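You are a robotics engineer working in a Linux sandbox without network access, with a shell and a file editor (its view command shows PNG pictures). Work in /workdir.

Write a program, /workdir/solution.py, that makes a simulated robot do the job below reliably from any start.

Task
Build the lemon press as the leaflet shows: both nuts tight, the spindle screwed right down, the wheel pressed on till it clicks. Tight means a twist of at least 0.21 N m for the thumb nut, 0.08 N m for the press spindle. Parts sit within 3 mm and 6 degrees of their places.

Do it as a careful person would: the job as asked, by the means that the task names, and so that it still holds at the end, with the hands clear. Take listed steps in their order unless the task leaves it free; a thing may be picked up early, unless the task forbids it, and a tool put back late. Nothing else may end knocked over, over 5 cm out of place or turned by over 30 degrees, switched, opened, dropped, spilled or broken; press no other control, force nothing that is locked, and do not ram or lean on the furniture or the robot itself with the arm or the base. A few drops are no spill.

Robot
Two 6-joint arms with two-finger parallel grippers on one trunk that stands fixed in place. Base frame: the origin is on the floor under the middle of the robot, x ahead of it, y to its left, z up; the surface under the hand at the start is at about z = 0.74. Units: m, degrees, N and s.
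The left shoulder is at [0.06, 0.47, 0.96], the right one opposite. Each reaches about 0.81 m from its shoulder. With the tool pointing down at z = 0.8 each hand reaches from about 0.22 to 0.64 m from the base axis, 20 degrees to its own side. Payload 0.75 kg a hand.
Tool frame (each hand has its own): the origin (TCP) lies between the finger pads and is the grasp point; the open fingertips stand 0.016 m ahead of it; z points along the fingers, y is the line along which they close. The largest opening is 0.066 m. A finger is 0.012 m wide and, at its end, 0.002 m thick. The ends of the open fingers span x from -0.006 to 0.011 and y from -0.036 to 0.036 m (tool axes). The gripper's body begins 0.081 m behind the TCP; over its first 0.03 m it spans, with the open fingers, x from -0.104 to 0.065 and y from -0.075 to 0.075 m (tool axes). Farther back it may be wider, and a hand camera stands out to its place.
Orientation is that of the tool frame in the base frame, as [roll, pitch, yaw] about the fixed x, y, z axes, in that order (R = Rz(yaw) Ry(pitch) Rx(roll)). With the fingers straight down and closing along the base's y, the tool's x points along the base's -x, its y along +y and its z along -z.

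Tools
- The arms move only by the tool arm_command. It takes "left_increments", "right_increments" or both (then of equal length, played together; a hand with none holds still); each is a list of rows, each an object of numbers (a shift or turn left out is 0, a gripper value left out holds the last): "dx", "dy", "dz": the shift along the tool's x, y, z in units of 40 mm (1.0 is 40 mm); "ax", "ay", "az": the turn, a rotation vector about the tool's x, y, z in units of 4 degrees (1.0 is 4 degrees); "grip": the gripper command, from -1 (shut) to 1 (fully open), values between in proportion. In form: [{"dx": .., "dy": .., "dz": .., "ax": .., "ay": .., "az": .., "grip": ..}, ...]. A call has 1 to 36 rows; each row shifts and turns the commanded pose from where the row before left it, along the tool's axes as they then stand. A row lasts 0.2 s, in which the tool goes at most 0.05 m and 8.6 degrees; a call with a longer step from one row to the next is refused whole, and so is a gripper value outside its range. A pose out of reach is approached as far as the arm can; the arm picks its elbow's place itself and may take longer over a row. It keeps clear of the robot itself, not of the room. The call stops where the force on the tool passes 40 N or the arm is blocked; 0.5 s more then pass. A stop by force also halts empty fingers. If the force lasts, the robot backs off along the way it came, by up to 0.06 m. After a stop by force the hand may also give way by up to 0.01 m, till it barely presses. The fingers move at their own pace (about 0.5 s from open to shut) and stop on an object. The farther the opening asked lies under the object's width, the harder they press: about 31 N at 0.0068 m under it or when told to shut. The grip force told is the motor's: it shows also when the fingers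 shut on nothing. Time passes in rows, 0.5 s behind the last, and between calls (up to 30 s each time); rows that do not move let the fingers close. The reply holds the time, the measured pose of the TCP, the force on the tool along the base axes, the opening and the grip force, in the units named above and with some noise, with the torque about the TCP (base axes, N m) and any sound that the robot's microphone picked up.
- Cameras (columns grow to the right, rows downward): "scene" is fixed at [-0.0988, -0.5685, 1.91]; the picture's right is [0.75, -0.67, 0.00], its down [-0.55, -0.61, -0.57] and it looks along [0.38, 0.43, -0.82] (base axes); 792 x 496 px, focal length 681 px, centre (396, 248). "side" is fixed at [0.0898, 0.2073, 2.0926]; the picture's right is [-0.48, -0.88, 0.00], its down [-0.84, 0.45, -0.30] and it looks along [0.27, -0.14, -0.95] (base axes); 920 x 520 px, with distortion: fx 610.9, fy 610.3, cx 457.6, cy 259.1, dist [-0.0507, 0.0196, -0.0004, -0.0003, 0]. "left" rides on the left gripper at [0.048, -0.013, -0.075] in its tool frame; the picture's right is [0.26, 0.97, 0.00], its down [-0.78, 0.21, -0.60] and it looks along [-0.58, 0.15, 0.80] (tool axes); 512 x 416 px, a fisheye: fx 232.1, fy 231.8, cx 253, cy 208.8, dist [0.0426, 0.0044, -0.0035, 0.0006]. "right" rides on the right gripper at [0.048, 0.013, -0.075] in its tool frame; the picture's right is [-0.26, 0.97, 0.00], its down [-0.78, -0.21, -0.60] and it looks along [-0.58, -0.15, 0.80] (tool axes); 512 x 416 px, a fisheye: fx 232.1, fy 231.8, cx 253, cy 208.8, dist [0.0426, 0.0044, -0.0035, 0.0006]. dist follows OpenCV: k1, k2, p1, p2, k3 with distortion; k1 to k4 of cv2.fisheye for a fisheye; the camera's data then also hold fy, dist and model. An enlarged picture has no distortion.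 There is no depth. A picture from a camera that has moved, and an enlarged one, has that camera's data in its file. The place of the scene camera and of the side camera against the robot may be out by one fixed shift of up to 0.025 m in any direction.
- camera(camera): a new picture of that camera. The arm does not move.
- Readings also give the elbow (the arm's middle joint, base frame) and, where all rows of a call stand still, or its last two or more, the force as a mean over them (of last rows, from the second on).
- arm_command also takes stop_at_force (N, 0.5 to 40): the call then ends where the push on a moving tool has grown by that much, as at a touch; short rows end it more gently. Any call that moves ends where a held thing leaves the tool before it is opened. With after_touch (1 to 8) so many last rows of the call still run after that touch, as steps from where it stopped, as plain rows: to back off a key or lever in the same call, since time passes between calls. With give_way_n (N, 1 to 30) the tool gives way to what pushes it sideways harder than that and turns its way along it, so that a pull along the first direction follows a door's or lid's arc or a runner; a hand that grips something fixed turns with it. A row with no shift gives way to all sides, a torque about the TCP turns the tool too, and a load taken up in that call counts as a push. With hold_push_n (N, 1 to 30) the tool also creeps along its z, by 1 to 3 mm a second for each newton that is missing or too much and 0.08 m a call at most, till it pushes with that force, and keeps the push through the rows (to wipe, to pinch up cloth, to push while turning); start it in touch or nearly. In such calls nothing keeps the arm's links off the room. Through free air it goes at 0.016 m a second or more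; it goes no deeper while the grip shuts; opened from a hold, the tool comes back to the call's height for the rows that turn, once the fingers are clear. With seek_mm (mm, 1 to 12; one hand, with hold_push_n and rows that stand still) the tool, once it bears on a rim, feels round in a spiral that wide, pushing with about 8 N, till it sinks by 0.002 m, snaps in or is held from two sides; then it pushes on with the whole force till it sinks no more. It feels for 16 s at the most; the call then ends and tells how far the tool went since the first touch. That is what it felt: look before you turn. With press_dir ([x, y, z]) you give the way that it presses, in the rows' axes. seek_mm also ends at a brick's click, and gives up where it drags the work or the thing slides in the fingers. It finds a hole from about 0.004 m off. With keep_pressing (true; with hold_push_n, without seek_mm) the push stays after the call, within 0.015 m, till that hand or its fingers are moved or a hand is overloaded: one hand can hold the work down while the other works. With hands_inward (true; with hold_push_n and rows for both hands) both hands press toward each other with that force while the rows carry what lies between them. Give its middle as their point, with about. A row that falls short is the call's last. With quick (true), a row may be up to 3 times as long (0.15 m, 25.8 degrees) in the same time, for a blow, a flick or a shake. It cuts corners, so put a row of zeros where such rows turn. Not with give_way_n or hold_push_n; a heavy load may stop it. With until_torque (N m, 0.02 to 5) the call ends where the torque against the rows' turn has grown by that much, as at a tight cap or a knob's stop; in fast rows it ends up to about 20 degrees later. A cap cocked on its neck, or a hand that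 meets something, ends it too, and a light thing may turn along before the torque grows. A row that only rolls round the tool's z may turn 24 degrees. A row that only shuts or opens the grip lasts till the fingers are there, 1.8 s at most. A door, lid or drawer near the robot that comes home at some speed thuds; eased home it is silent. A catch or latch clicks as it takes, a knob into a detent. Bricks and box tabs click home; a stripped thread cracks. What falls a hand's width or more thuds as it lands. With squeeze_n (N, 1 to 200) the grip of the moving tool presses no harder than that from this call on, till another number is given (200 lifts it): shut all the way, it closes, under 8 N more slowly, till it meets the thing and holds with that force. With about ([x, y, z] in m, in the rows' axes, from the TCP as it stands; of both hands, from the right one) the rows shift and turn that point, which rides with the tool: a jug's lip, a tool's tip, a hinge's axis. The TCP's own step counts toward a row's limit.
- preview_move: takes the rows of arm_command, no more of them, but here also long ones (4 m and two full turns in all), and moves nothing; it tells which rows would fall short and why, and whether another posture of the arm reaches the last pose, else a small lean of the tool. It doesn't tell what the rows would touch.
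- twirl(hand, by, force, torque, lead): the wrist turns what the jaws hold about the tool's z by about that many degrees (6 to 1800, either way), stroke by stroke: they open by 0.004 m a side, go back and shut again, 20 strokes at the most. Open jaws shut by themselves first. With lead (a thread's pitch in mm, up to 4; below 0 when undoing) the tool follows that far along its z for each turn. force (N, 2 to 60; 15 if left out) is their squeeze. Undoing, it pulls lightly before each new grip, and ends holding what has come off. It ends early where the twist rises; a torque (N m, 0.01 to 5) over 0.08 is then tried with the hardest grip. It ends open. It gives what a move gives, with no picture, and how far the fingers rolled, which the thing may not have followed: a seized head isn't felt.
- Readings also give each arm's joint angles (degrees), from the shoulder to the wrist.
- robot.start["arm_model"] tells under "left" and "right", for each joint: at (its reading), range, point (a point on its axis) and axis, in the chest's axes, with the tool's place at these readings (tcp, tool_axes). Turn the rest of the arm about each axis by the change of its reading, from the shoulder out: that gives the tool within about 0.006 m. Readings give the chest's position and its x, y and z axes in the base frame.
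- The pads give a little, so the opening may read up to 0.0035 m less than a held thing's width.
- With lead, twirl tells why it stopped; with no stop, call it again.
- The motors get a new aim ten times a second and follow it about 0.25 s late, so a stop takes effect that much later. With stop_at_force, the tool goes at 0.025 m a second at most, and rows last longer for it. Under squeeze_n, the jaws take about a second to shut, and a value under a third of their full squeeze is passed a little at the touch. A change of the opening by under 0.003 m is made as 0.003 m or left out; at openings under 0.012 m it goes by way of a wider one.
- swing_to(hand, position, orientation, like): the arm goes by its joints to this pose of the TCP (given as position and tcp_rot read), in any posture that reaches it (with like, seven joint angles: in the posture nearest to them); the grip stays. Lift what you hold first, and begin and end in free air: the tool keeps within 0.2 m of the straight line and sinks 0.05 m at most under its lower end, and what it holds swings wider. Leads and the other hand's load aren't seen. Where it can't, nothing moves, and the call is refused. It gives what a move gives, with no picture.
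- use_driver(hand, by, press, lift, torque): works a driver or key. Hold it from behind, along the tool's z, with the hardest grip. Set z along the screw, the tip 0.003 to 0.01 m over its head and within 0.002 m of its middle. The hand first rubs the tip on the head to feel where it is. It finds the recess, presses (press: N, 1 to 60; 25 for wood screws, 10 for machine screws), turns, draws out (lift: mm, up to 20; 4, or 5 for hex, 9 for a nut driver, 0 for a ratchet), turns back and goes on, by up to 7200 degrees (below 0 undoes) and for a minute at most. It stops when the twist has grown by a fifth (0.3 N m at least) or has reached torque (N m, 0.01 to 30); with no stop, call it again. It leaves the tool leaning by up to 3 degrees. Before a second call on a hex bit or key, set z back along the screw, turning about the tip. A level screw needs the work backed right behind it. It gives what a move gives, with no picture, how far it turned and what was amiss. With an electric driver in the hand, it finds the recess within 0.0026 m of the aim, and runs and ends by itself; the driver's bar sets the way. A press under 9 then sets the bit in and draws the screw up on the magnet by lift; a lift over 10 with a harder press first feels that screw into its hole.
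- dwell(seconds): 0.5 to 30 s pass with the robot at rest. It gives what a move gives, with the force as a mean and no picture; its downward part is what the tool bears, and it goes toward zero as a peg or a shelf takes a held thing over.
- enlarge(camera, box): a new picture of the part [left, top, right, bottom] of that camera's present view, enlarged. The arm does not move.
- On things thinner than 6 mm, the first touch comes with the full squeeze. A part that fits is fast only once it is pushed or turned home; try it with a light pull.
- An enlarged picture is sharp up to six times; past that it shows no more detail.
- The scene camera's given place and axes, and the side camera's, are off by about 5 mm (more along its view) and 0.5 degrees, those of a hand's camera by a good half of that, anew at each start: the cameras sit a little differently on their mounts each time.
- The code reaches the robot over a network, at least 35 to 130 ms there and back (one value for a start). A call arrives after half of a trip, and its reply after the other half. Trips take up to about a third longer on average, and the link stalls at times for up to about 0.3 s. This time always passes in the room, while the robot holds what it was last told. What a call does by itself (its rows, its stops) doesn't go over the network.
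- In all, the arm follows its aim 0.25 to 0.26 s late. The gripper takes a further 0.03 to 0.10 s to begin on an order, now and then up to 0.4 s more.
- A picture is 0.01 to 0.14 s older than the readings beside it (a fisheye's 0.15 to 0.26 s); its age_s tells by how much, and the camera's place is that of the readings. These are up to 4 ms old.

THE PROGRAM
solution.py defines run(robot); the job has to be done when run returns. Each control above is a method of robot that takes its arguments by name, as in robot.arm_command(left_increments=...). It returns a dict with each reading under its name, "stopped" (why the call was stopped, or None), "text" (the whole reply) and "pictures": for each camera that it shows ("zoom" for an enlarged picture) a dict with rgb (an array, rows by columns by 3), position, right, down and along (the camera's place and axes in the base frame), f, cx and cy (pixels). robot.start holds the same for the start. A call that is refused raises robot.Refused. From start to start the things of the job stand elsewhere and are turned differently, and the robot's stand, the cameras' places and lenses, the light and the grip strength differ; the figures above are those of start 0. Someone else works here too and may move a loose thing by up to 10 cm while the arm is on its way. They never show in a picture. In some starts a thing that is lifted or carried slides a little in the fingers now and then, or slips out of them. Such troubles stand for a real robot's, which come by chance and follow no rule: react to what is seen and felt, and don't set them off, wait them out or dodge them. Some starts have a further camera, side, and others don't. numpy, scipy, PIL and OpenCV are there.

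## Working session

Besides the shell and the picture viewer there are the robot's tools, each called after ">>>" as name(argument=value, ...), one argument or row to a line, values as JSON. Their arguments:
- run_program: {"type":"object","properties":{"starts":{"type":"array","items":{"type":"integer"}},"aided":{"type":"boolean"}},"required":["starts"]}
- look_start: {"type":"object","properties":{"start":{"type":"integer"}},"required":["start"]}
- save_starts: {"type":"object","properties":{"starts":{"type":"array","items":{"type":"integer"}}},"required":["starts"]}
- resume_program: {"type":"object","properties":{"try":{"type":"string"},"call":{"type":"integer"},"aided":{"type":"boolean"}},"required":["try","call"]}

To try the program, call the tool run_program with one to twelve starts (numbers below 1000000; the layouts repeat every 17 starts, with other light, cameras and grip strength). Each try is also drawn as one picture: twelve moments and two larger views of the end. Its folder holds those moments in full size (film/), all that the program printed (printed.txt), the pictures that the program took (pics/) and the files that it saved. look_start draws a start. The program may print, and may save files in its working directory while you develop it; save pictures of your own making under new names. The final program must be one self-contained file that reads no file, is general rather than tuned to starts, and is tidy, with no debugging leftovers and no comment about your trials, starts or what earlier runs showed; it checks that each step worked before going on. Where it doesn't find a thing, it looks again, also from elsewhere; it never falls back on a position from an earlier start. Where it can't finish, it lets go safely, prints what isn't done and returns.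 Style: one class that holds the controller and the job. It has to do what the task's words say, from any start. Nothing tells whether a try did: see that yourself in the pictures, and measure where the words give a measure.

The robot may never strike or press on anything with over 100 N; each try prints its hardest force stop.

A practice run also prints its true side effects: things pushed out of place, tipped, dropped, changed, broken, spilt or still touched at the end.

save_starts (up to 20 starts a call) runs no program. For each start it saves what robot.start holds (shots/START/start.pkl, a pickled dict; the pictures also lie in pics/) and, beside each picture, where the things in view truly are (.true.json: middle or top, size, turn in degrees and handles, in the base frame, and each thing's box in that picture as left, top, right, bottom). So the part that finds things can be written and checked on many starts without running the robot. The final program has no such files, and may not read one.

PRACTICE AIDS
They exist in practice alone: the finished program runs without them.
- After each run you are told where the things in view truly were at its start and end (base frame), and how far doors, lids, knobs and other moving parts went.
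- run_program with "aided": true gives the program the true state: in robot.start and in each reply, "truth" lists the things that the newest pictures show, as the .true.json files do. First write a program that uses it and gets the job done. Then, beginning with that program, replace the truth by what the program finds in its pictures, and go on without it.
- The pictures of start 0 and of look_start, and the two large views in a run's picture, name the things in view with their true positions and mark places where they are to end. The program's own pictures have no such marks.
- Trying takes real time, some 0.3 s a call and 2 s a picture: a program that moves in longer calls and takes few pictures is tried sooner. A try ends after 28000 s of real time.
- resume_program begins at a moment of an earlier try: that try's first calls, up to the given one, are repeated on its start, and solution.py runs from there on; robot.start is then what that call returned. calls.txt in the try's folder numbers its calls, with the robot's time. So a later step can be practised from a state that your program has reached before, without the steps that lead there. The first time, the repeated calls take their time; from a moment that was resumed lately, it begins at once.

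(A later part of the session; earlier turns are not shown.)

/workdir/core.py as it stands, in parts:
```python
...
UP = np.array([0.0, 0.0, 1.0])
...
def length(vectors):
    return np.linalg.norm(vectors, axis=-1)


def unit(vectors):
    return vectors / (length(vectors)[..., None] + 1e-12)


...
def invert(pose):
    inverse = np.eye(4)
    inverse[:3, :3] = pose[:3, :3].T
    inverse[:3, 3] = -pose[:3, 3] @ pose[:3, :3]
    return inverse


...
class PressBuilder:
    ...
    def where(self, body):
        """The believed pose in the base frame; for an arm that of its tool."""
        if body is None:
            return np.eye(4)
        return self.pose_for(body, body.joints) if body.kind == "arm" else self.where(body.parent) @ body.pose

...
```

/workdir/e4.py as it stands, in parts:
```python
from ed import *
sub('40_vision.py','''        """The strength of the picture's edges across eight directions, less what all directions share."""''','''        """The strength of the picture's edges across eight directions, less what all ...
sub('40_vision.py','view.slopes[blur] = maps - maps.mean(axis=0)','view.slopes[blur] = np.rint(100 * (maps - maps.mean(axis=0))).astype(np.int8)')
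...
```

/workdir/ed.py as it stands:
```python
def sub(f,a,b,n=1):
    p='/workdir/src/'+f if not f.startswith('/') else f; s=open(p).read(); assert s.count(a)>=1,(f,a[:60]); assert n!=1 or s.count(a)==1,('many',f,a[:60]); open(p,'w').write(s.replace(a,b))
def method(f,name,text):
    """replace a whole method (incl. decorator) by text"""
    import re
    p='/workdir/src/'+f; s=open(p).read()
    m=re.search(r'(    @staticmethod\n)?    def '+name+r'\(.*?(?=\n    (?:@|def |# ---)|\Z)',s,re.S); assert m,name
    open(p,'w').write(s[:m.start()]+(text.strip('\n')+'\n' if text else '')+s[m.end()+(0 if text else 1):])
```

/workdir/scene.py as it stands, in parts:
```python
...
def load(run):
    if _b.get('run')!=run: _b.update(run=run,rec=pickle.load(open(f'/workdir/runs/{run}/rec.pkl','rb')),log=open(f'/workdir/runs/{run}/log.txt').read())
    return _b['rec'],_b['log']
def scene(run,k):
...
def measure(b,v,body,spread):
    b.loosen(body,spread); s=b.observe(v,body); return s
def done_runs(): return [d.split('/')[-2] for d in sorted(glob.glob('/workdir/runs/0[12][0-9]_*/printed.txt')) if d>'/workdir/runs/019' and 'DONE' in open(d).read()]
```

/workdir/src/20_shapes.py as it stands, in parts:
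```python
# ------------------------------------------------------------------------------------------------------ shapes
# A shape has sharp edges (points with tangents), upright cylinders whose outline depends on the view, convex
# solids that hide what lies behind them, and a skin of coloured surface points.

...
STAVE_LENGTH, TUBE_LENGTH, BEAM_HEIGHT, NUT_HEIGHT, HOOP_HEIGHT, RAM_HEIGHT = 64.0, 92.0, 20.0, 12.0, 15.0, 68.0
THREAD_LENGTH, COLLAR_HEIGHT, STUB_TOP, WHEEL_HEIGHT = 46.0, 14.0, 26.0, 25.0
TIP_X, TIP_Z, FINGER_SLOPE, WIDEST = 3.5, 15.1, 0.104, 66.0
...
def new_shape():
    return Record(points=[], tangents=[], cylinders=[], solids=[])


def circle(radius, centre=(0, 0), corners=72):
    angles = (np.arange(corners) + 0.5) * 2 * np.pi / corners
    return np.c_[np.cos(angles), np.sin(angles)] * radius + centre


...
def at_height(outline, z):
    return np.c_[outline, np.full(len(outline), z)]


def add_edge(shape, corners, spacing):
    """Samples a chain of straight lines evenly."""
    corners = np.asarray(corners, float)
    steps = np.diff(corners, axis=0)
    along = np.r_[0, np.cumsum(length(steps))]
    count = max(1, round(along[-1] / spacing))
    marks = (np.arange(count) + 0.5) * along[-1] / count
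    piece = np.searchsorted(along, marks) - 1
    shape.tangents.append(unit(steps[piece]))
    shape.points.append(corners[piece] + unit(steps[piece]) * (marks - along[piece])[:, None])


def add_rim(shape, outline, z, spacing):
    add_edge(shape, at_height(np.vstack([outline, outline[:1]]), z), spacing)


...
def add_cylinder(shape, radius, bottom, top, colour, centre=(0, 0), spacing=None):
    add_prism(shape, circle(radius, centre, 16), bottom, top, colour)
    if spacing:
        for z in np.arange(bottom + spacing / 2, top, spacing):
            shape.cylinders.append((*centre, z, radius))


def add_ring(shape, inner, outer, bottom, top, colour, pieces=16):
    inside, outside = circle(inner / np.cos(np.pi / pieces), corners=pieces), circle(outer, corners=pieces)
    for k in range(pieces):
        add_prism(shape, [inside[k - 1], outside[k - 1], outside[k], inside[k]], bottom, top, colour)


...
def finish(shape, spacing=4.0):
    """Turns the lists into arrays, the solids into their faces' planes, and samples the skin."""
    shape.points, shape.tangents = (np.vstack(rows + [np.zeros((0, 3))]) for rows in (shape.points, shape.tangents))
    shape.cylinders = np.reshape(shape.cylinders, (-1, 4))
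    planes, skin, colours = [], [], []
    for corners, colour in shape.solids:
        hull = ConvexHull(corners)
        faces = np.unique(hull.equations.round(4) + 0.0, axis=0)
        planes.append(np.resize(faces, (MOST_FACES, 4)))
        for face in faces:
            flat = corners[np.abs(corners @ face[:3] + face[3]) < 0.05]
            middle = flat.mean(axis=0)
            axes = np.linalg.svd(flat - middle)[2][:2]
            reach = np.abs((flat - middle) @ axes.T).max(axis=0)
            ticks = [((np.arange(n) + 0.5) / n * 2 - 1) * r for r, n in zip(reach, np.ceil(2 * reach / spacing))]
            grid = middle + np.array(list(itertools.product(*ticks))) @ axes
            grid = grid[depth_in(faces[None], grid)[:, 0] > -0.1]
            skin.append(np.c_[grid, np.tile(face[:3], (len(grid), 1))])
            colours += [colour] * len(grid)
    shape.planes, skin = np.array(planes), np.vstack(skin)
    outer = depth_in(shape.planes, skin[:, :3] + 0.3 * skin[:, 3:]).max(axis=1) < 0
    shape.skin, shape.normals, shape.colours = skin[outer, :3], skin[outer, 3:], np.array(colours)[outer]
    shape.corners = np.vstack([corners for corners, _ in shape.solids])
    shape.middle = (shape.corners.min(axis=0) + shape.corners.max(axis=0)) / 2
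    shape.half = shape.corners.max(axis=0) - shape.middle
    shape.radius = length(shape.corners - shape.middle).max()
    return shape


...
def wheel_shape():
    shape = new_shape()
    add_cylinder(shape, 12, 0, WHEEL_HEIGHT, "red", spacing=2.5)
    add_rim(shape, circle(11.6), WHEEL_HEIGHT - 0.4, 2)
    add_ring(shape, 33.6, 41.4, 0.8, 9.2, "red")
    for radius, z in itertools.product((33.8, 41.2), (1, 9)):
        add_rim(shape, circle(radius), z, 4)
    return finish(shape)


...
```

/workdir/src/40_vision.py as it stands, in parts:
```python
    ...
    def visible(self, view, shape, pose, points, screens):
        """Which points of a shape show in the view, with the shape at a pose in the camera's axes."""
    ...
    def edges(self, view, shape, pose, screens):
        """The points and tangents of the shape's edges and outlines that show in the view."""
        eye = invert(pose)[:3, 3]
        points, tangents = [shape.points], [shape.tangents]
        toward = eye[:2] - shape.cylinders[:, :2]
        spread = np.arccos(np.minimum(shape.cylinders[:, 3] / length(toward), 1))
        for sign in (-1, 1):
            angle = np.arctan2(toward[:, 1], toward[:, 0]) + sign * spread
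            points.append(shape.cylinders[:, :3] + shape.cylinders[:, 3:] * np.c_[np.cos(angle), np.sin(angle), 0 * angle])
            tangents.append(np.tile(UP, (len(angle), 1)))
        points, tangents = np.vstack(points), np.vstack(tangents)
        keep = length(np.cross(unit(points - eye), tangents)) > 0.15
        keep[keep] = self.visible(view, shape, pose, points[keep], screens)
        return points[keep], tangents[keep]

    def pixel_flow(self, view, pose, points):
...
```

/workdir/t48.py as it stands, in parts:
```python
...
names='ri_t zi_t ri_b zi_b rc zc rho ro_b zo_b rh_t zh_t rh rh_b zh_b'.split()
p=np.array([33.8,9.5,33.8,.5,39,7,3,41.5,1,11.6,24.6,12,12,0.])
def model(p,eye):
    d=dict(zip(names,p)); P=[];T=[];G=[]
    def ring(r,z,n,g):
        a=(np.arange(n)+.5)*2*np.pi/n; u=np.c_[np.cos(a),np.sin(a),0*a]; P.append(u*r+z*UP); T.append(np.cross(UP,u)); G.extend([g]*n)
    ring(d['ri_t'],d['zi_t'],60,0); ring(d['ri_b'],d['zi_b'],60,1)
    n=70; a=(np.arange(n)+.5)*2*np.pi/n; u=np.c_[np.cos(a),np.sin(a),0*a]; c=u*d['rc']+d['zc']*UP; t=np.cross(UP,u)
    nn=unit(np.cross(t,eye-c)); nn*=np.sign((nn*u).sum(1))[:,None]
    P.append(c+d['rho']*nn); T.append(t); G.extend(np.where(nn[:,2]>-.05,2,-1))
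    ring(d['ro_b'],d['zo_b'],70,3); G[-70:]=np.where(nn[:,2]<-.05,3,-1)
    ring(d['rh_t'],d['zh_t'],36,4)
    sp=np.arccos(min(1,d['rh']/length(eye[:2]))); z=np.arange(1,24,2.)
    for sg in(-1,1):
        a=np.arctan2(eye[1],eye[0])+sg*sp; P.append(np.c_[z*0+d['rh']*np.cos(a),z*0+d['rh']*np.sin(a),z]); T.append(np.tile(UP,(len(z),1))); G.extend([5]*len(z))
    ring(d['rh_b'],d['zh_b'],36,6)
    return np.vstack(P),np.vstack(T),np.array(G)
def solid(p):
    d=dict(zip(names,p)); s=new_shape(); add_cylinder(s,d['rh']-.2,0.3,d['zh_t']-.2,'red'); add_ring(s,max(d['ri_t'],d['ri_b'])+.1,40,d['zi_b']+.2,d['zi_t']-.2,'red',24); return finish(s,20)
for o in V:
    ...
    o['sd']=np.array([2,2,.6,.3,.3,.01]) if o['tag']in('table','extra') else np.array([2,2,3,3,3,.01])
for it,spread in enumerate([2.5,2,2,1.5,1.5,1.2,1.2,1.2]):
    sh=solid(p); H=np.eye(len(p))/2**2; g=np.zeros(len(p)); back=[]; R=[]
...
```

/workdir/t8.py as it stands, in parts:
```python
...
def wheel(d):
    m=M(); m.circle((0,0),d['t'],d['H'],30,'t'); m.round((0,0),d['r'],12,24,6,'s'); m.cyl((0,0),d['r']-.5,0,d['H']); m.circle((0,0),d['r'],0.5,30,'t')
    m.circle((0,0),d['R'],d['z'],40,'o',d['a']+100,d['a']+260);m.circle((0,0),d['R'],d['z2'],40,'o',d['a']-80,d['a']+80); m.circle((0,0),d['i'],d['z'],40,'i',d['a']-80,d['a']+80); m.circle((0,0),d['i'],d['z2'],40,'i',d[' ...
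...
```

View /workdir/v/a.png

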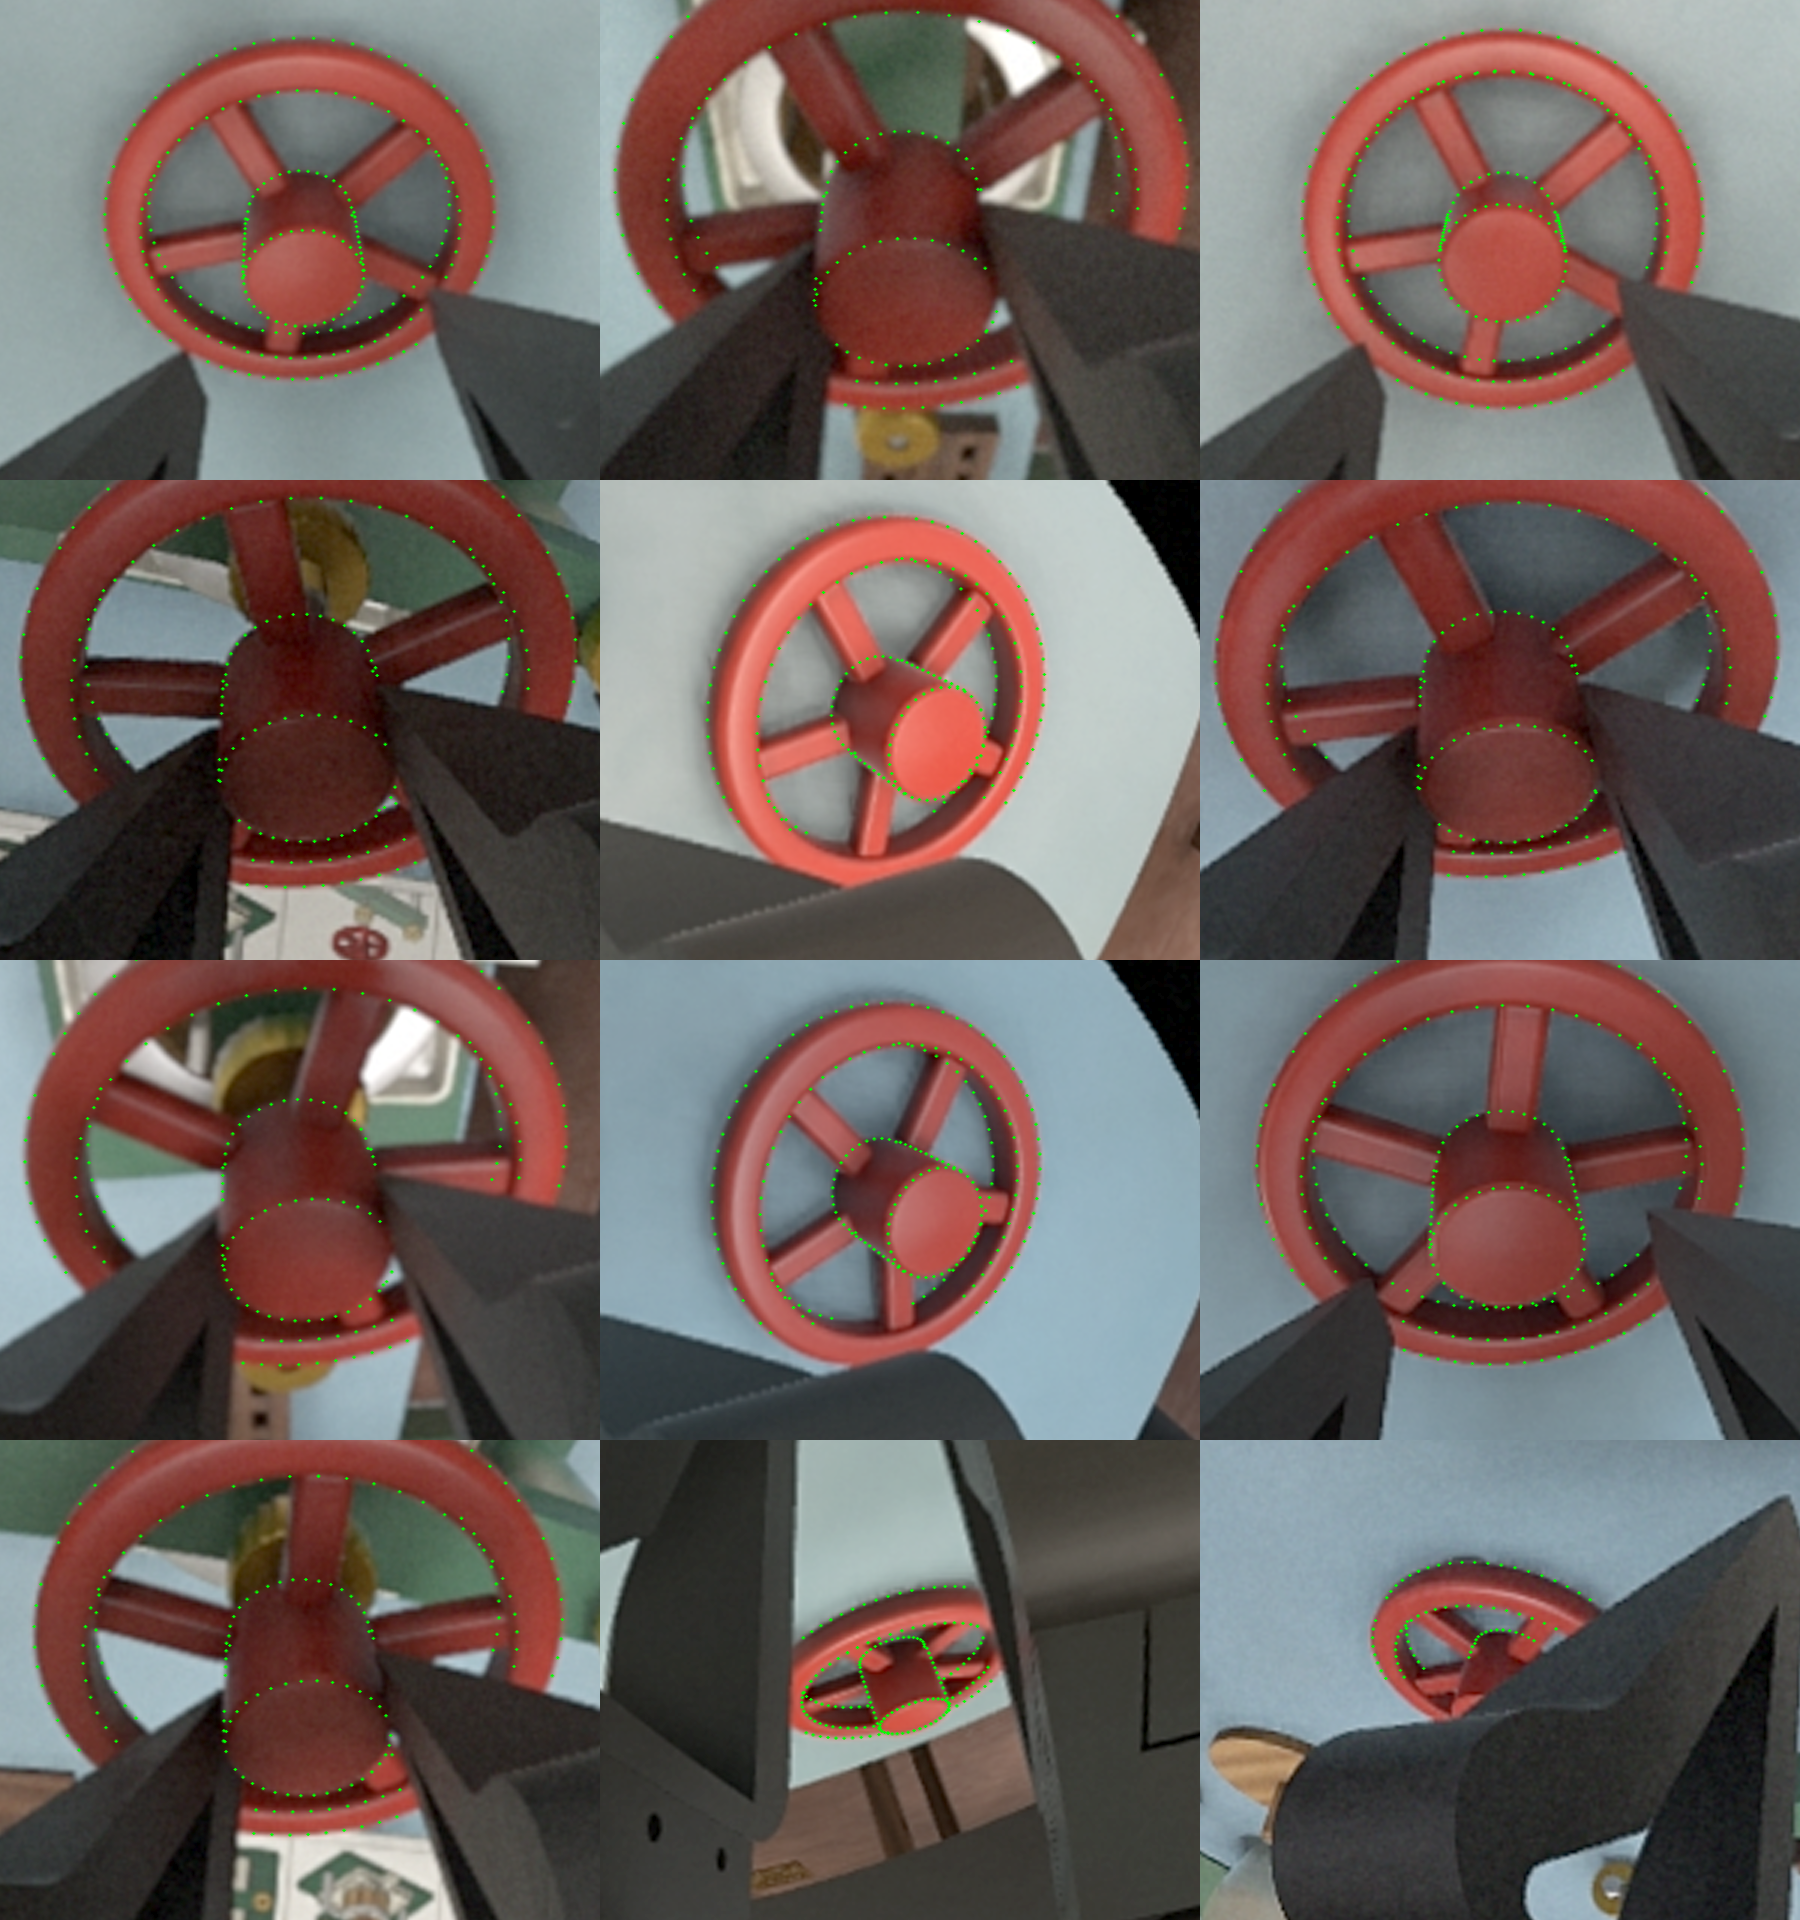

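```bash
cd /workdir && export OMP_NUM_THREADS=1 && python3 - <<'EOF'
s=open('t48.py').read()
s=s.replace("P.append(c+d['rho']*nn); T.append(t); G.extend(np.where(nn[:,2]>-.05,2,-1))","P.append(c); T.append(t); G.extend([2]*n)")
s=s.replace("ring(d['ro_b'],d['zo_b'],70,3); G[-70:]=np.where(nn[:,2]<-.05,3,-1)","ring(d['ro_b'],d['zo_b'],70,3)")
s=s.replace("p=np.array([33.8,9.5,33.8,.5,39,7,3,41.5,1,11.6,24.6,12,12,0.])","p=np.array([33.75,9.0,33.1,.6,41.3,8.3,3,41.3,.6,11.7,23,11.9,11.6,-1.1])")
s=s.replace("max(d['ri_t'],d['ri_b'])+.1,40,","max(d['ri_t'],d['ri_b'])+.1,41.4,")
s=s.replace("[2.5,2,2,1.5,1.5,1.2,1.2,1.2]","[1.5,1.5,1.2,1.2,1.2]")
open('t49.py','w').write(s)
EOF
python3 t49.py; sed -n '/===== fit_wheel/,$p' runs/020_start29/log.txt | cut -c1-190 | head -90
```

```text
{'ri_t': 33.78, 'zi_t': 9.05, 'ri_b': 33.07, 'zi_b': 0.64, 'rc': 41.37, 'zc': 8.42, 'rho': 3.0, 'ro_b': 41.32, 'zo_b': 1.08, 'rh_t': 11.73, 'zh_t': 23.14, 'rh': 11.88, 'rh_b': 11.58, 'zh_b': -0.87}
    ['0:4959 0.45', '1:3815 0.43', '2:5639 0.43', '3:2254 0.38', '4:3450 0.36', '5:1808 0.48', '6:1563 0.32']
{'ri_t': 33.81, 'zi_t': 8.99, 'ri_b': 33.04, 'zi_b': 0.72, 'rc': 41.4, 'zc': 8.4, 'rho': 3.0, 'ro_b': 41.33, 'zo_b': 1.33, 'rh_t': 11.75, 'zh_t': 23.2, 'rh': 11.87, 'rh_b': 11.54, 'zh_b': -0.77}
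    ['0:4955 0.57', '1:3839 0.54', '2:5631 0.65', '3:2277 0.49', '4:3452 0.49', '5:1817 0.51', '6:1795 0.41']
{'ri_t': 33.85, 'zi_t': 8.89, 'ri_b': 33.03, 'zi_b': 0.73, 'rc': 41.41, 'zc': 8.37, 'rho': 3.0, 'ro_b': 41.34, 'zo_b': 1.47, 'rh_t': 11.76, 'zh_t': 23.24, 'rh': 11.87, 'rh_b': 11.52, 'zh_b': -0.73}
    ['0:4957 0.60', '1:3866 0.59', '2:5626 0.70', '3:2297 0.54', '4:3453 0.54', '5:1819 0.52', '6:1830 0.45']
{'ri_t': 33.9, 'zi_t': 8.79, 'ri_b': 33.04, 'zi_b': 0.71, 'rc': 41.43, 'zc': 8.32, 'rho': 3.0, 'ro_b': 41.37, 'zo_b': 1.65, 'rh_t': 11.77, 'zh_t': 23.26, 'rh': 11.88, 'rh_b': 11.5, 'zh_b': -0.73}
    ['0:4957 0.63', '1:3891 0.61', '2:5627 0.72', '3:2315 0.56', '4:3457 0.57', '5:1817 0.54', '6:1834 0.46']
{'ri_t': 33.95, 'zi_t': 8.7, 'ri_b': 33.05, 'zi_b': 0.69, 'rc': 41.46, 'zc': 8.26, 'rho': 3.0, 'ro_b': 41.41, 'zo_b': 1.89, 'rh_t': 11.78, 'zh_t': 23.28, 'rh': 11.88, 'rh_b': 11.49, 'zh_b': -0.73}
    ['0:4954 0.64', '1:3917 0.62', '2:5628 0.74', '3:2342 0.58', '4:3454 0.58', '5:1811 0.55', '6:1820 0.48']
extra [ 0.16  0.27  0.02  0.04 -0.05  0.  ] [0.81 0.55 0.33 0.07 0.14 0.  ]
table [ 0.05 -0.07 -0.05 -0.   -0.06  0.  ] [0.45 0.45 0.6  0.15 0.12 0.  ]
held [ 0.11  0.05  0.15  0.01 -0.21  0.  ] [0.17 0.24 0.28 0.47 0.45 0.  ]
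seat [-0.39  0.1   1.58 -0.25  0.   -0.  ] [0.42 0.33 0.54 0.45 0.48 0.  ]
===== fit_wheel 910 t 1309.1 real 2014 cpu 191
[910] plan wheel -> <right cost 0.77 tilt 15/15 carry>  
[910 t1309]> pick R wheel .
 [912] travel L -> None miss [-0.3 -0.3  0.8] n2 
 [912 t1314]> close_in R wheel .
  [914] travel R -> None miss [ 2.1 -0.   2.6] n2 
  [915] confirm wheel -> True [-0.3 -2.  -0.5 -0.1  0.   0. ] [0.78, [0.86, 0.83, 0.44]] 
  [917] confirm wheel -> True [ 0.1  0.   0.   0.  -0.  -0. ] [0.75, [0.79, 0.79, 0.41], 0.74] 
  [918] settle R -> None miss [-1.8 -0.9 -1.6] n1 
  [920] settle R -> None miss [0.9 0.5 0.5] n1 
  [921] set_grip R ->  open 22.8 f 33.1 
 [923] confirm wheel -> True [-0.3  0.2  0.1  0.5 -0.6 -0. ] [0.71, [0.64, 0.75, 0.47], 0.7, 0.7, 0.7] 
[923] plan wheel -> <right cost 0.34 tilt 15/15 carry>  
[924] travel R -> None miss [-1.1  0.1 -2.8] n1 cpu0.7
[925] confirm wheel -> True [-0.2 -0.   0.  -0.  -0.  -0. ] [0.79, [0.67, 0.65, 0.26]] 
[925] confirm base -> True [-0.2  0.3 -0.1  0.   0.  -0.1] [0.74, [0.72, 0.37, 0.34], 0.69] 
[925] confirm beam -> True [-0.   0.1  0.  -0.  -0.  -0. ] [0.66, [0.71, 0.69, 0.03]] 
[925] confirm spindle -> False [0. 0. 0. 0. 0. 0.] [0.0] 
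[925 t1333]> press_on R . [  0.   0.  14. 105.   0.   0.]
 [925 t1333]> line_up R . [  0.   0.  14. 105.   0.   0.] (0,0)
  [927] confirm wheel -> True [-0.1  0.  -0.  -0.  -0.1 -0. ] [0.75, [0.65, 0.69, 0.24], 0.76, 0.76, 0.74] 
  [927] confirm base -> True [-0.7  0.2 -0.3  0.   0.   0. ] [0.71, [0.7, 0.46, 0.35], 0.62] 
  [927] confirm beam -> True [ 0.2  0.1 -0.  -0.   0.  -0. ] [0.76, [0.65, 0.54, 0.02]] 
  [927] confirm spindle -> False [0. 0. 0. 0. 0. 0.] [0.55] 
  [929] settle R -> None miss [ 0.  -0.4 -1.1] n2 
 [930] lower R -> 1.33 miss [-0.7  0.9  1.3] n1 
 [931] confirm wheel -> True [  0.2  -0.1   0.5 -12.1   1.8  -0.1] [0.42, 0.52, 0.78, [0.7, 0.69, 0.21]] cpu0.7
 [931 t1339]> line_up R . [  0.   0.  14. 105.   0.   0.] (0,0)
  [933] confirm wheel -> True [ 0.1 -0.   0.2 -0.  -0.1 -0. ] [0.75, [0.7, 0.75, 0.26]] 
  [933] confirm base -> True [-0.5 -0.2 -0.4 -0.  -0.  -0. ] [0.78, [0.51, 0.65, 0.36]] 
  [933] confirm beam -> True [-0.   0.1  0.1 -0.   0.   0. ] [0.71, [0.53, 0.72, 0.05]] 
  [933] confirm spindle -> False [0. 0. 0. 0. 0. 0.] [0.64, [0.67, 0.26, 0.14]] 
  [934] settle R -> None miss [-0.1 -0.6  0.2] n1 
 [936] lower R -> 6.49 miss [0.1 1.8 6.5] n2 
 [936 t1345]> line_up R . [  0.   0.  14. 105.   0.   0.] (1.20,0)
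  [938] confirm wheel -> True [  0.2  -0.7  -0.9 -13.   -0.9  -0. ] [0.45, 0.55, [0.65, 0.63, 0.14], 0.77, [0.72, 0.67, 0.31]] cpu0.7
  [938] confirm base -> False [0. 0. 0. 0. 0. 0.] [0.73, [0.0, 0.0, 0.0], 0.76, [0.0, 0.0, 0.0]] 
  [938] confirm beam -> True [ 0.  -0.6  0.2 -0.1 -0.   0. ] [0.82, [0.47, 0.67, 0.04]] 
  [938] confirm spindle -> False [0. 0. 0. 0. 0. 0.] [0.0] 
  [940] confirm wheel -> True [ 0.  -0.   0.2  0.   0.2 -0. ] [0.74, [0.75, 0.73, 0.19], 0.72, 0.73, 0.72] cpu0.6
  [940] confirm base -> True [-1.  -0.1  0.3  0.   0.1 -0. ] [0.81, [0.38, 0.84, 0.27]] 
  [940] confirm beam -> True [ 0.1 -0.   0.1 -0.   0.  -0. ] [0.75, [0.46, 0.8, 0.02]] 
  [940] confirm spindle -> False [0. 0. 0. 0. 0. 0.] [0.66, [0.67, 0.37, 0.01]] 
  [944] settle R -> None miss [0.1 0.4 0.8] n4 
 TROUBLE press_on the wheel has turned in the fingers
[945 t1356]> recover
 [946] confirm wheel -> True [ 0.  -0.1  0.1 -0.   0.1 -0. ] [0.73, [0.75, 0.74, 0.23], 0.72, 0.72, 0.73] 
[946] plan wheel -> None  
[946 t1356]> set_aside wheel .
 [946] plan wheel -> <right cost 1.80 tilt 41/40 carry>  
 [946] plan wheel -> <right cost 0.60 tilt 15/15 carry>  
 [946] plan wheel -> <right cost 1.80 tilt 41/40 carry>  
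 [947] travel R -> None miss [ 1.3  0.4 -0.3] n1 
 [948] confirm wheel -> True [-0.1 -0.   0.1  0.1  0.3  0. ] [0.7, [0.75, 0.76, 0.41], 0.7, 0.7, 0.72] cpu0.6
 [948 t1361]> put_in R . [ 322. -188.  740.   60.    0.    0.]
  [948 t1361]> line_up R . [ 322. -188.  740.   60.    0.    0.] (0,0)
   [950] confirm wheel -> True [-0.  -0.2  0.1 -0.   0.1  0. ] [0.71, [0.73, 0.76, 0.37], 0.72, 0.59, 0.72] cpu0.6
   [951] settle R -> None miss [-0.3  0.   0.7] n1 
  [952] lower R -> 0.85 miss [-0.6 -0.1  0.8] n1 
  [953] lower R -> 1.68 miss [2.1 1.3 1.7] n1 
  [954] set_grip R ->  open 33.8 f 0.1 
  [955 t1370]> check_seat R wheel .
   [956] confirm wheel -> True [ 2.5 -0.5  0.3 -0.1 -0.2 -0.1] [0.76, [0.95, 0.82, 0.51]] 
[956] plan wheel -> <right cost 0.60 tilt 15/15 carry>  
[956 t1370]> pick R wheel .
 [956 t1370]> close_in R wheel .
  [958] travel R -> None miss [1.  1.4 0.3] n2 
  [959] confirm wheel -> True [-0.1 -1.  -0.1 -0.  -0.  -0. ] [0.76, [0.88, 0.79, 0.45]] 
  [961] confirm wheel -> True [-0.3 -0.5 -0.1 -0.  -0.  -0. ] [0.75, [0.79, 0.76, 0.41], 0.74] 
  [961] settle R -> None miss [1.  1.  3.2] n0 
  [965] settle R -> None miss [-0.5  0.6 -0.5] n3 
  [966] set_grip R ->  open 22.8 f 32.9 
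 [968] confirm wheel -> True [ 0.5  0.8  0.1 -0.1 -0.2 -0. ] [0.61, [0.66, 0.75, 0.43], 0.67, 0.65, 0.66] 
[968] plan wheel -> <right cost 0.30 tilt 15/15 carry>  
[969] travel R -> None miss [ 0.3 -0.5 -2.1] n1 
[970] confirm wheel -> True [-0.3 -0.1  0.1  0.1 -0.1 -0. ] [0.71, [0.68, 0.7, 0.25], 0.74, 0.75, 0.75] 
[970] confirm base -> True [-0.1  0.4 -0.1  0.  -0.   0. ] [0.75, [0.7, 0.5, 0.4], 0.67] 
[970] confirm beam -> True [ 0.  0.  0. -0. -0.  0.] [0.74, [0.71, 0.66, 0.02]] 
[970] confirm spindle -> True [-0.1 -0.1  0.2  0.  -0.   0. ] [0.57, [0.74, 0.57, 0.0]] 
[970 t1389]> press_on R . [  0.   0.  14. 150.   0.   0.]
 [970 t1389]> line_up R . [  0.   0.  14. 150.   0.   0.] (-0.60,1)
  [972] confirm wheel -> True [-0.1  0.  -0.1 -0.1 -0.2 -0. ] [0.75, [0.65, 0.67, 0.22], 0.75, 0.75, 0.75] 
  [972] confirm base -> True [ 0.3 -0.  -0.3 -0.  -0.1 -0.1] [0.78, [0.7, 0.51, 0.3]] 
  [972] confirm beam -> True [ 0.2  0.1  0.  -0.   0.   0. ] [0.7, [0.65, 0.6, 0.0]] 
  [972] confirm spindle -> False [0. 0. 0. 0. 0. 0.] [0.49] 
  [976] settle R -> None miss [ 0.4 -0.5 -2.4] n4 
 [978] lower R -> 5.50 miss [-0.4  1.6  5.5] n2 
 [978 t1399]> line_up R . [  0.   0.  14. 150.   0.   0.] (-0.60,-1)
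  [980] confirm wheel -> True [ -0.1  -0.3   0.5 -12.5  12.9   0. ] [0.48, 0.5, 0.47, 0.75, [0.67, 0.64, 0.24]] 
  [980] confirm base -> True [ 0.4  0.  -0.1 -0.  -0.  -0.1] [0.73, [0.7, 0.62, 0.27], 0.71] 
```

```bash
cd /workdir && for r in 020_start41 020_start47 020_start44 019_start20; do echo $r; sed -n '/===== fit_wheel/,$p' runs/$r/log.txt | grep "push\|lower\|settle" | sed 's/T \[.*load/load/' | cut -c1-170; done; tail -30 runs/020_start41/printed.txt; ls runs/020_start41
```

```text
020_start41
  [877] settle R -> None miss [0.9 1.3 2.9] n0 
  [880] settle R -> None miss [ 0.5  0.1 -0.4] n2 
  [888] settle R -> None miss [-0.2  0.3  1.4] n1 
 [889] lower R -> -0.76 miss [-0.5 -0.1 -0.8] n1 
 [891] lower R -> 1.48 miss [-0.4 -0.8  1.5] n1 
 [892] push R ->  F [-1.8, -2.6, 9.8] load [   1.8   -1.1  156.4 -150.     0.     0.3]  
 [893] push R ->  F [1.1, 0.8, 20.4] load [   1.9   -1.   156.1 -150.     0.     0.2]  
 [894] push R ->  F [-0.3, -1.3, 15.2] load [   1.9   -1.   155.2 -150.     0.    -0.1] heard: snap 
 [895] push R ->  F [4.4, 5.0, 2.3] load [   1.9   -0.9  155.4 -150.     0.    -0.1]  
020_start47
  [970] settle R -> None miss [0.9 1.2 3.7] n0 
  [974] settle R -> None miss [-0.2  0.5 -0.6] n3 
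  [985] settle R -> None miss [-0.6 -1.5 -1.7] n4 
 [986] lower R -> 1.18 miss [-0.4  0.6  1.2] n1 
 [988] lower R -> 1.96 miss [-0.5  0.5  2. ] n1 
 [989] push R ->  F [0.0, -1.3, 7.6] load [ -0.2  -1.7 156.8 120.1   0.   -0.1]  
 [990] push R ->  F [1.7, 5.6, 20.3] load [ -0.4  -1.6 156.4 120.2  -0.1  -0.1]  
 [991] push R ->  F [-0.5, 2.0, 18.0] load [ -0.3  -1.7 156.3 120.4  -0.3  -0.2]  
 [992] push R ->  F [4.5, 10.4, 25.3] load [ -0.3  -1.5 154.3 120.4  -0.4  -0.1] heard: snap 
 [993] push R ->  F [-0.4, -3.9, -7.2] load [  0.   -1.4 154.6 120.4  -0.3  -0.1]  
020_start44
  [894] settle R -> None miss [ 0.3 -0.2 -1.3] n1 
  [896] settle R -> None miss [-0.6 -0.2 -0.7] n1 
  [906] settle R -> None miss [ 0.1 -0.  -2.3] n3 
 [907] lower R -> -1.29 miss [ 0.2 -0.2 -1.3] n1 
 [909] lower R -> 1.21 miss [0.1 0.  1.2] n1 
 [910] push R ->  F [1.4, 1.8, 12.9] load [  0.1  -0.1 157.1 179.7  -0.4   0.2]  
 [911] push R ->  F [3.8, 5.5, 21.4] load [ -0.1  -0.1 156.9 179.6  -0.6   0.1]  
 [912] push R ->  F [2.2, 1.3, 21.7] load [ -0.1  -0.1 156.8 179.4  -0.7   0.3]  
 [913] push R ->  F [3.9, 0.7, 21.5] load [ -0.1   0.2 155.6 179.2  -1.    0.5] heard: snap 
 [914] push R ->  F [0.6, -0.5, -3.7] load [  0.1   0.4 156.  179.1  -0.8   0.6]  
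019_start20
  [859] settle R -> None miss [ 0.9 -0.2  2.1] n0 
  [861] settle R -> None miss [-0.1  0.2 -0.4] n1 
  [870] settle R -> None miss [ 0.6  0.3 -0.1] n2 
 [872] lower R -> -1.22 miss [-0.4  0.2 -1.2] n2 
 [874] lower R -> 1.24 miss [-0.5  0.5  1.2] n1 
 [875] push R ->  F [0.0, 1.3, 13.3] load [ -0.5  -0.8 155.9 120.2  -0.2   0.2]  
 [876] push R ->  F [0.5, 0.4, 17.8] load [ -0.4  -0.9 155.7 120.2  -0.2   0.3]  
 [877] push R ->  F [0.8, 1.7, 19.7] load [ -0.5  -1.3 154.8 120.2  -0.2   0.3] heard: snap 
 [878] push R ->  F [0.0, 0.6, -1.0] load [ -0.4  -1.3 155.3 120.2  -0.2   0.3]  
DONE
peak MB 266
real 2071 robot 1335.7
after_fit_beam_523.pkl
after_fit_hoop_407.pkl
after_fit_nuts_738.pkl
after_fit_pan_134.pkl
after_fit_ram_436.pkl
after_fit_spindle_870.pkl
after_fit_staves_387.pkl
after_fit_tubes_495.pkl
after_fit_wheel_898.pkl
after_stand_down_900.pkl
after_survey_32.pkl
calls.txt
film
film.png
log.txt
pics
printed.txt
rec.pkl
solution.py
```

```bash
cd /workdir && export OMP_NUM_THREADS=1 && cp -r src src_020 && python3 - <<'EOF'
from ed import *
sub('20_shapes.py','''# A shape has sharp edges (points with tangents), upright cylinders whose outline depends on the view, convex
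# solids that hide what lies behind them, and a skin of coloured surface points.''','''# A shape has edges (points with tangents), convex solids that hide what lies behind them, and a skin of coloured
# surface points. An edge with a radius is the axis of a round bar, and stands for its outline on one side.''')
sub('20_shapes.py','return Record(points=[], tangents=[], cylinders=[], solids=[])','return Record(points=[], tangents=[], radii=[], solids=[])')
sub('20_shapes.py','def add_edge(shape, corners, spacing):','def add_edge(shape, corners, spacing, radius=0.0):')
sub('20_shapes.py','''    shape.tangents.append(unit(steps[piece]))
''','''    shape.radii += [radius] * count
    shape.tangents.append(unit(steps[piece]))
''')
sub('20_shapes.py','''def add_rim(shape, outline, z, spacing):
    add_edge(shape, at_height(np.vstack([outline, outline[:1]]), z), spacing)''','''def add_rim(shape, outline, z, spacing, radius=0.0):
    add_edge(shape, at_height(np.vstack([outline, outline[:1]]), z), spacing, radius)''')
sub('20_shapes.py','''    if spacing:
        for z in np.arange(bottom + spacing / 2, top, spacing):
            shape.cylinders.append((*centre, z, radius))''','''    for side in (-1, 1) if spacing else ():
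        add_edge(shape, [(*centre, bottom), (*centre, top)], spacing, side * radius)''')
sub('20_shapes.py','''    shape.cylinders = np.reshape(shape.cylinders, (-1, 4))
''','''    shape.radii = np.reshape(shape.radii, (-1, 1))
''')
sub('20_shapes.py','''    add_cylinder(shape, 12, 0, WHEEL_HEIGHT, "red", spacing=2.5)
    add_rim(shape, circle(11.6), WHEEL_HEIGHT - 0.4, 2)
    add_ring(shape, 33.6, 41.4, 0.8, 9.2, "red")
    for radius, z in itertools.product((33.8, 41.2), (1, 9)):
        add_rim(shape, circle(radius), z, 4)
''','''    add_cylinder(shape, 12, 0, WHEEL_HEIGHT, "red", spacing=2.5)
    add_ring(shape, 33.8, 41.4, 1.4, 9.8, "red", 24)
    add_rim(shape, circle(37.8), 7.4, 3, 4.2)
    for radius, z, spacing in ((11.8, WHEEL_HEIGHT, 2.5), (11.7, -0.3, 3), (34.05, 9.8, 4), (33.4, 1.3, 4), (41.7, 1.3, 4)):
        add_rim(shape, circle(radius), z, spacing)
''')
sub('20_shapes.py','46.0, 14.0, 26.0, 25.0','46.0, 14.0, 26.0, 23.9')
sub('40_vision.py','''        points, tangents = [shape.points], [shape.tangents]
        toward = eye[:2] - shape.cylinders[:, :2]
        spread = np.arccos(np.minimum(shape.cylinders[:, 3] / length(toward), 1))
        for sign in (-1, 1):
            angle = np.arctan2(toward[:, 1], toward[:, 0]) + sign * spread
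            points.append(shape.cylinders[:, :3] + shape.cylinders[:, 3:] * np.c_[np.cos(angle), np.sin(angle), 0 * angle])
            tangents.append(np.tile(UP, (len(angle), 1)))
        points, tangents = np.vstack(points), np.vstack(tangents)
        keep = length(np.cross(unit(points - eye), tangents)) > 0.15
        keep[keep] = self.visible(view, shape, pose, points[keep], screens)
        return points[keep], tangents[keep]
''','''        across = np.cross(shape.tangents, eye - shape.points)
        sine = np.clip(shape.radii / (length(across)[:, None] + 1e-9), -1, 1)
        points = shape.points + shape.radii * (np.sqrt(1 - sine ** 2) * unit(across) + sine * np.cross(unit(across), shape.tangents))
        keep = length(np.cross(unit(points - eye), shape.tangents)) > 0.15
        keep[keep] = self.visible(view, shape, pose, points[keep], screens)
        return points[keep], shape.tangents[keep]
''')
EOF
grep -n "cylinders" src/*.py mock.py
cat > t50.py <<'EOF'
# wheel on the stub: offset against the spindle axis as told by base+beam in the same picture
from scene import *
import sys
def old():
    shape = new_shape()
    add_cylinder(shape, 12, 0, 25, "red", spacing=2.5)
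    add_rim(shape, circle(11.6), 25 - 0.4, 2)
    add_ring(shape, 33.6, 41.4, 0.8, 9.2, "red")
    for radius, z in itertools.product((33.8, 41.2), (1, 9)): add_rim(shape, circle(radius), z, 4)
    return finish(shape)
shapes=dict(old=old(),new=wheel_shape()); R={k:[] for k in shapes}
for run in done_runs():
    rec,L=load(run); part=L.split('===== fit_wheel')[1]
    ks=list(dict.fromkeys(map(int,re.findall(r'\[(\d+)\] confirm wheel',part))))
    kp=int(re.findall(r'\[(\d+)\] push',part)[-1])
    for tag,k in(('stub',max(k for k in ks if k<kp)),('seat',ks[-1])):
        line=''
        for name,sh in shapes.items():
            b,v,arm=scene(run,k); b.wheel.shape=sh
            cam=b.where(arm.camera); u=unit((b.where(b.wheel)[:3,3]-cam[:3,3])*[1,1,0]); A=np.array([u,np.cross(UP,u),UP])
            sw=measure(b,v,b.wheel,[2,2,2,3,3,0]); 
            base0=b.where(b.base); sb=measure(b,v,b.base,[1,1,1,.1,.1,.3]); mv=b.where(b.base)@invert(base0)
            for x in (b.beam,b.spindle,*b.nuts): x.pose=mv@x.pose
            m0=b.where(b.beam); sm=measure(b,v,b.beam,[1,1,.01,0,0,.3])
            d=A@(b.where(b.wheel)-b.where(b.spindle))[:3,3]; dm=A@(b.where(b.beam)-m0)[:3,3]
            R[name].append([tag=='stub',*d,*(d-dm)[:2],sw]); line+=f' | {name} {sw:.2f} {sb:.2f} {sm:.2f} {d} {(d-dm)[:2]}'
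        print(run,tag,line)
for name in R:
    X=np.array(R[name])
    for t in(1,0): print(name,'stub' if t else 'seat',X[X[:,0]==t].mean(0)[1:],X[X[:,0]==t].std(0)[1:])
EOF
python3 t50.py
```

```text
019_start17 stub  | old 0.67 0.74 0.81 [ 1.39 -1.29 15.9 ] [ 0.23 -0.99] | new 0.82 0.75 0.81 [ 1.12 -1.07 15.01] [-0.04 -0.76]
019_start17 seat  | old 0.74 0.70 0.77 [ 0.22 -1.28 14.69] [-1.34 -0.79] | new 0.80 0.85 0.79 [-0.8   0.17 13.76] [-0.37 -0.56]
019_start18 stub  | old 0.70 0.82 0.86 [-0.51  0.26 17.34] [-0.97  0.23] | new 0.78 0.81 0.85 [ 0.07  0.28 16.39] [-0.38  0.24]
019_start18 seat  | old 0.71 0.64 0.84 [-0.65 -0.1  14.33] [-0.65 -0.28] | new 0.78 0.68 0.84 [ 0.11  0.   13.42] [ 0.12 -0.16]
019_start19 stub  | old 0.74 1.00 0.80 [-1.96 -0.89 22.02] [-2.33 -1.06] | new 0.68 1.00 0.81 [-1.09 -0.9  20.76] [-1.46 -1.07]
019_start19 seat  | old 0.71 1.00 0.80 [-0.56 -0.7  15.74] [-0.83 -0.83] | new 0.80 1.00 0.80 [-0.36 -0.67 14.57] [-0.62 -0.81]
019_start20 stub  | old 0.88 0.98 0.85 [-0.07  0.17 17.92] [-0.35  0.56] | new 0.90 0.98 0.86 [ 0.56  0.18 16.84] [0.28 0.57]
019_start20 seat  | old 0.86 0.87 0.75 [-0.13  0.05 16.18] [-0.6  0.2] | new 0.77 0.87 0.76 [ 0.66  0.12 14.17] [0.19 0.28]
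019_start22 stub  | old 0.68 0.84 0.77 [-0.86  0.18 19.4 ] [-1.18  0.14] | new 0.75 0.84 0.79 [ 0.12  0.32 18.89] [-0.19  0.28]
019_start22 seat  | old 0.73 0.85 0.80 [-0.84 -0.29 14.96] [-1.11 -0.42] | new 0.85 0.84 0.80 [ 0.08 -0.26 13.53] [-0.19 -0.38]
019_start23 stub  | old 0.86 0.92 0.80 [-0.35 -0.39 21.99] [-0.32 -0.29] | new 0.90 0.92 0.75 [ 0.24 -0.41 20.85] [ 0.26 -0.31]
019_start23 seat  | old 0.81 0.87 0.71 [-0.81  0.21 15.54] [-0.82  0.2 ] | new 0.87 0.87 0.74 [-0.07  0.02 13.58] [-0.08 -0.01]
019_start26 stub  | old 0.74 0.72 0.66 [-1.59 -0.22 18.15] [-2.37 -0.15] | new 0.83 0.72 0.68 [-0.54 -0.24 17.47] [-0.52  0.01]
019_start26 seat  | old 0.80 0.77 0.77 [-1.58  0.36 15.61] [-1.59  0.28] | new 0.84 0.77 0.70 [-0.62  0.24 14.34] [-0.25  0.27]
019_start31 stub  | old 0.70 0.89 0.87 [-0.2  -0.72 17.09] [-0.35 -0.92] | new 0.81 0.89 0.90 [-0.46 -0.68 16.16] [-0.61 -0.89]
019_start31 seat  | old 0.75 0.81 0.81 [-0.8  -0.39 15.84] [-0.94 -0.46] | new 0.83 0.82 0.81 [-0.03 -0.35 14.44] [-0.18 -0.42]
020_start29 stub  | old 0.68 0.83 0.80 [-1.32 -0.63 19.54] [-1.04 -0.79] | new 0.73 0.83 0.79 [-0.35  0.06 21.32] [-0.08 -0.11]
020_start29 seat  | old 0.69 0.85 0.76 [-0.43 -0.32 14.64] [-0.68 -0.3 ] | new 0.82 0.85 0.76 [ 0.35 -0.29 13.36] [ 0.1  -0.28]
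020_start38 stub  | old 0.70 0.95 0.80 [-0.13 -0.75 17.63] [-0.67 -1.01] | new 0.83 0.94 0.81 [ 0.1  -0.53 17.13] [-0.43 -0.78]
020_start38 seat  | old 0.69 0.92 0.82 [-0.77 -0.08 15.1 ] [-1.48 -0.53] | new 0.79 0.96 0.84 [ 0.15 -0.07 13.74] [-0.54 -0.53]
020_start40 stub  | old 0.87 0.96 0.90 [-1.48  0.81 17.5 ] [-1.55  0.54] | new 0.90 0.94 0.90 [-0.89  0.76 16.3 ] [-0.96  0.48]
020_start40 seat  | old 0.78 0.90 0.70 [-1.44  1.01 15.94] [-1.48  0.85] | new 0.84 0.90 0.72 [-0.74  0.9  14.25] [-0.78  0.72]
020_start41 stub  | old 0.68 0.89 0.78 [-1.67 -0.38 18.36] [-1.82 -0.76] | new 0.81 0.89 0.80 [-1.16 -0.37 17.58] [-1.31 -0.75]
020_start41 seat  | old 0.72 0.83 0.82 [-1.14 -0.52 15.58] [-1.39 -0.63] | new 0.77 0.83 0.82 [-0.45 -0.56 14.3 ] [-0.7  -0.67]
020_start42 stub  | old 0.68 0.90 0.79 [-0.53 -0.81 17.98] [-0.89 -0.8 ] | new 0.82 0.90 0.80 [ 0.1  -0.89 17.3 ] [-0.25 -0.88]
020_start42 seat  | old 0.72 0.82 0.73 [ 0.37 -0.52 16.12] [ 0.06 -0.52] | new 0.80 0.82 0.73 [ 0.27 -0.51 14.9 ] [-0.04 -0.51]
020_start44 stub  | old 0.73 0.88 0.66 [-0.2   0.51 17.56] [-0.58  0.39] | new 0.88 0.85 0.66 [ 0.2   0.46 16.2 ] [-0.18  0.34]
020_start44 seat  | old 0.74 0.87 0.70 [-0.24 -0.06 15.02] [-0.57  0.11] | new 0.93 0.87 0.70 [-0.01 -0.08 13.27] [-0.34  0.09]
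020_start45 stub  | old 0.82 0.93 0.69 [-1.29 -0.44 19.01] [-2.06  0.19] | new 0.85 0.93 0.73 [-0.57 -0.4  18.27] [-1.34  0.23]
020_start45 seat  | old 0.79 0.92 0.62 [-0.84 -0.32 14.06] [-1.52  0.18] | new 0.84 0.93 0.63 [ 0.24 -0.33 12.57] [-0.43  0.19]
020_start47 stub  | old 0.74 1.00 0.80 [-0.7   0.75 19.81] [-0.97  0.71] | new 0.85 1.00 0.83 [-0.19  0.6  19.38] [-0.46  0.56]
020_start47 seat  | old 0.74 0.88 0.73 [-0.9   0.36 14.23] [-0.93  0.29] | new 0.79 0.88 0.73 [-0.04  0.35 13.1 ] [-0.06  0.28]
old stub [-0.72 -0.24 18.58 -1.08 -0.25  0.74] [0.81 0.6  1.62 0.74 0.63 0.07]
old seat [-0.66 -0.16 15.22 -0.99 -0.17  0.75] [0.51 0.5  0.67 0.44 0.46 0.05]
new stub [-0.17 -0.18 17.86 -0.48 -0.18  0.82] [0.59 0.55 1.83 0.52 0.57 0.06]
new seat [-0.08 -0.08 13.83 -0.26 -0.16  0.82] [0.4  0.38 0.6  0.29 0.42 0.04]
```

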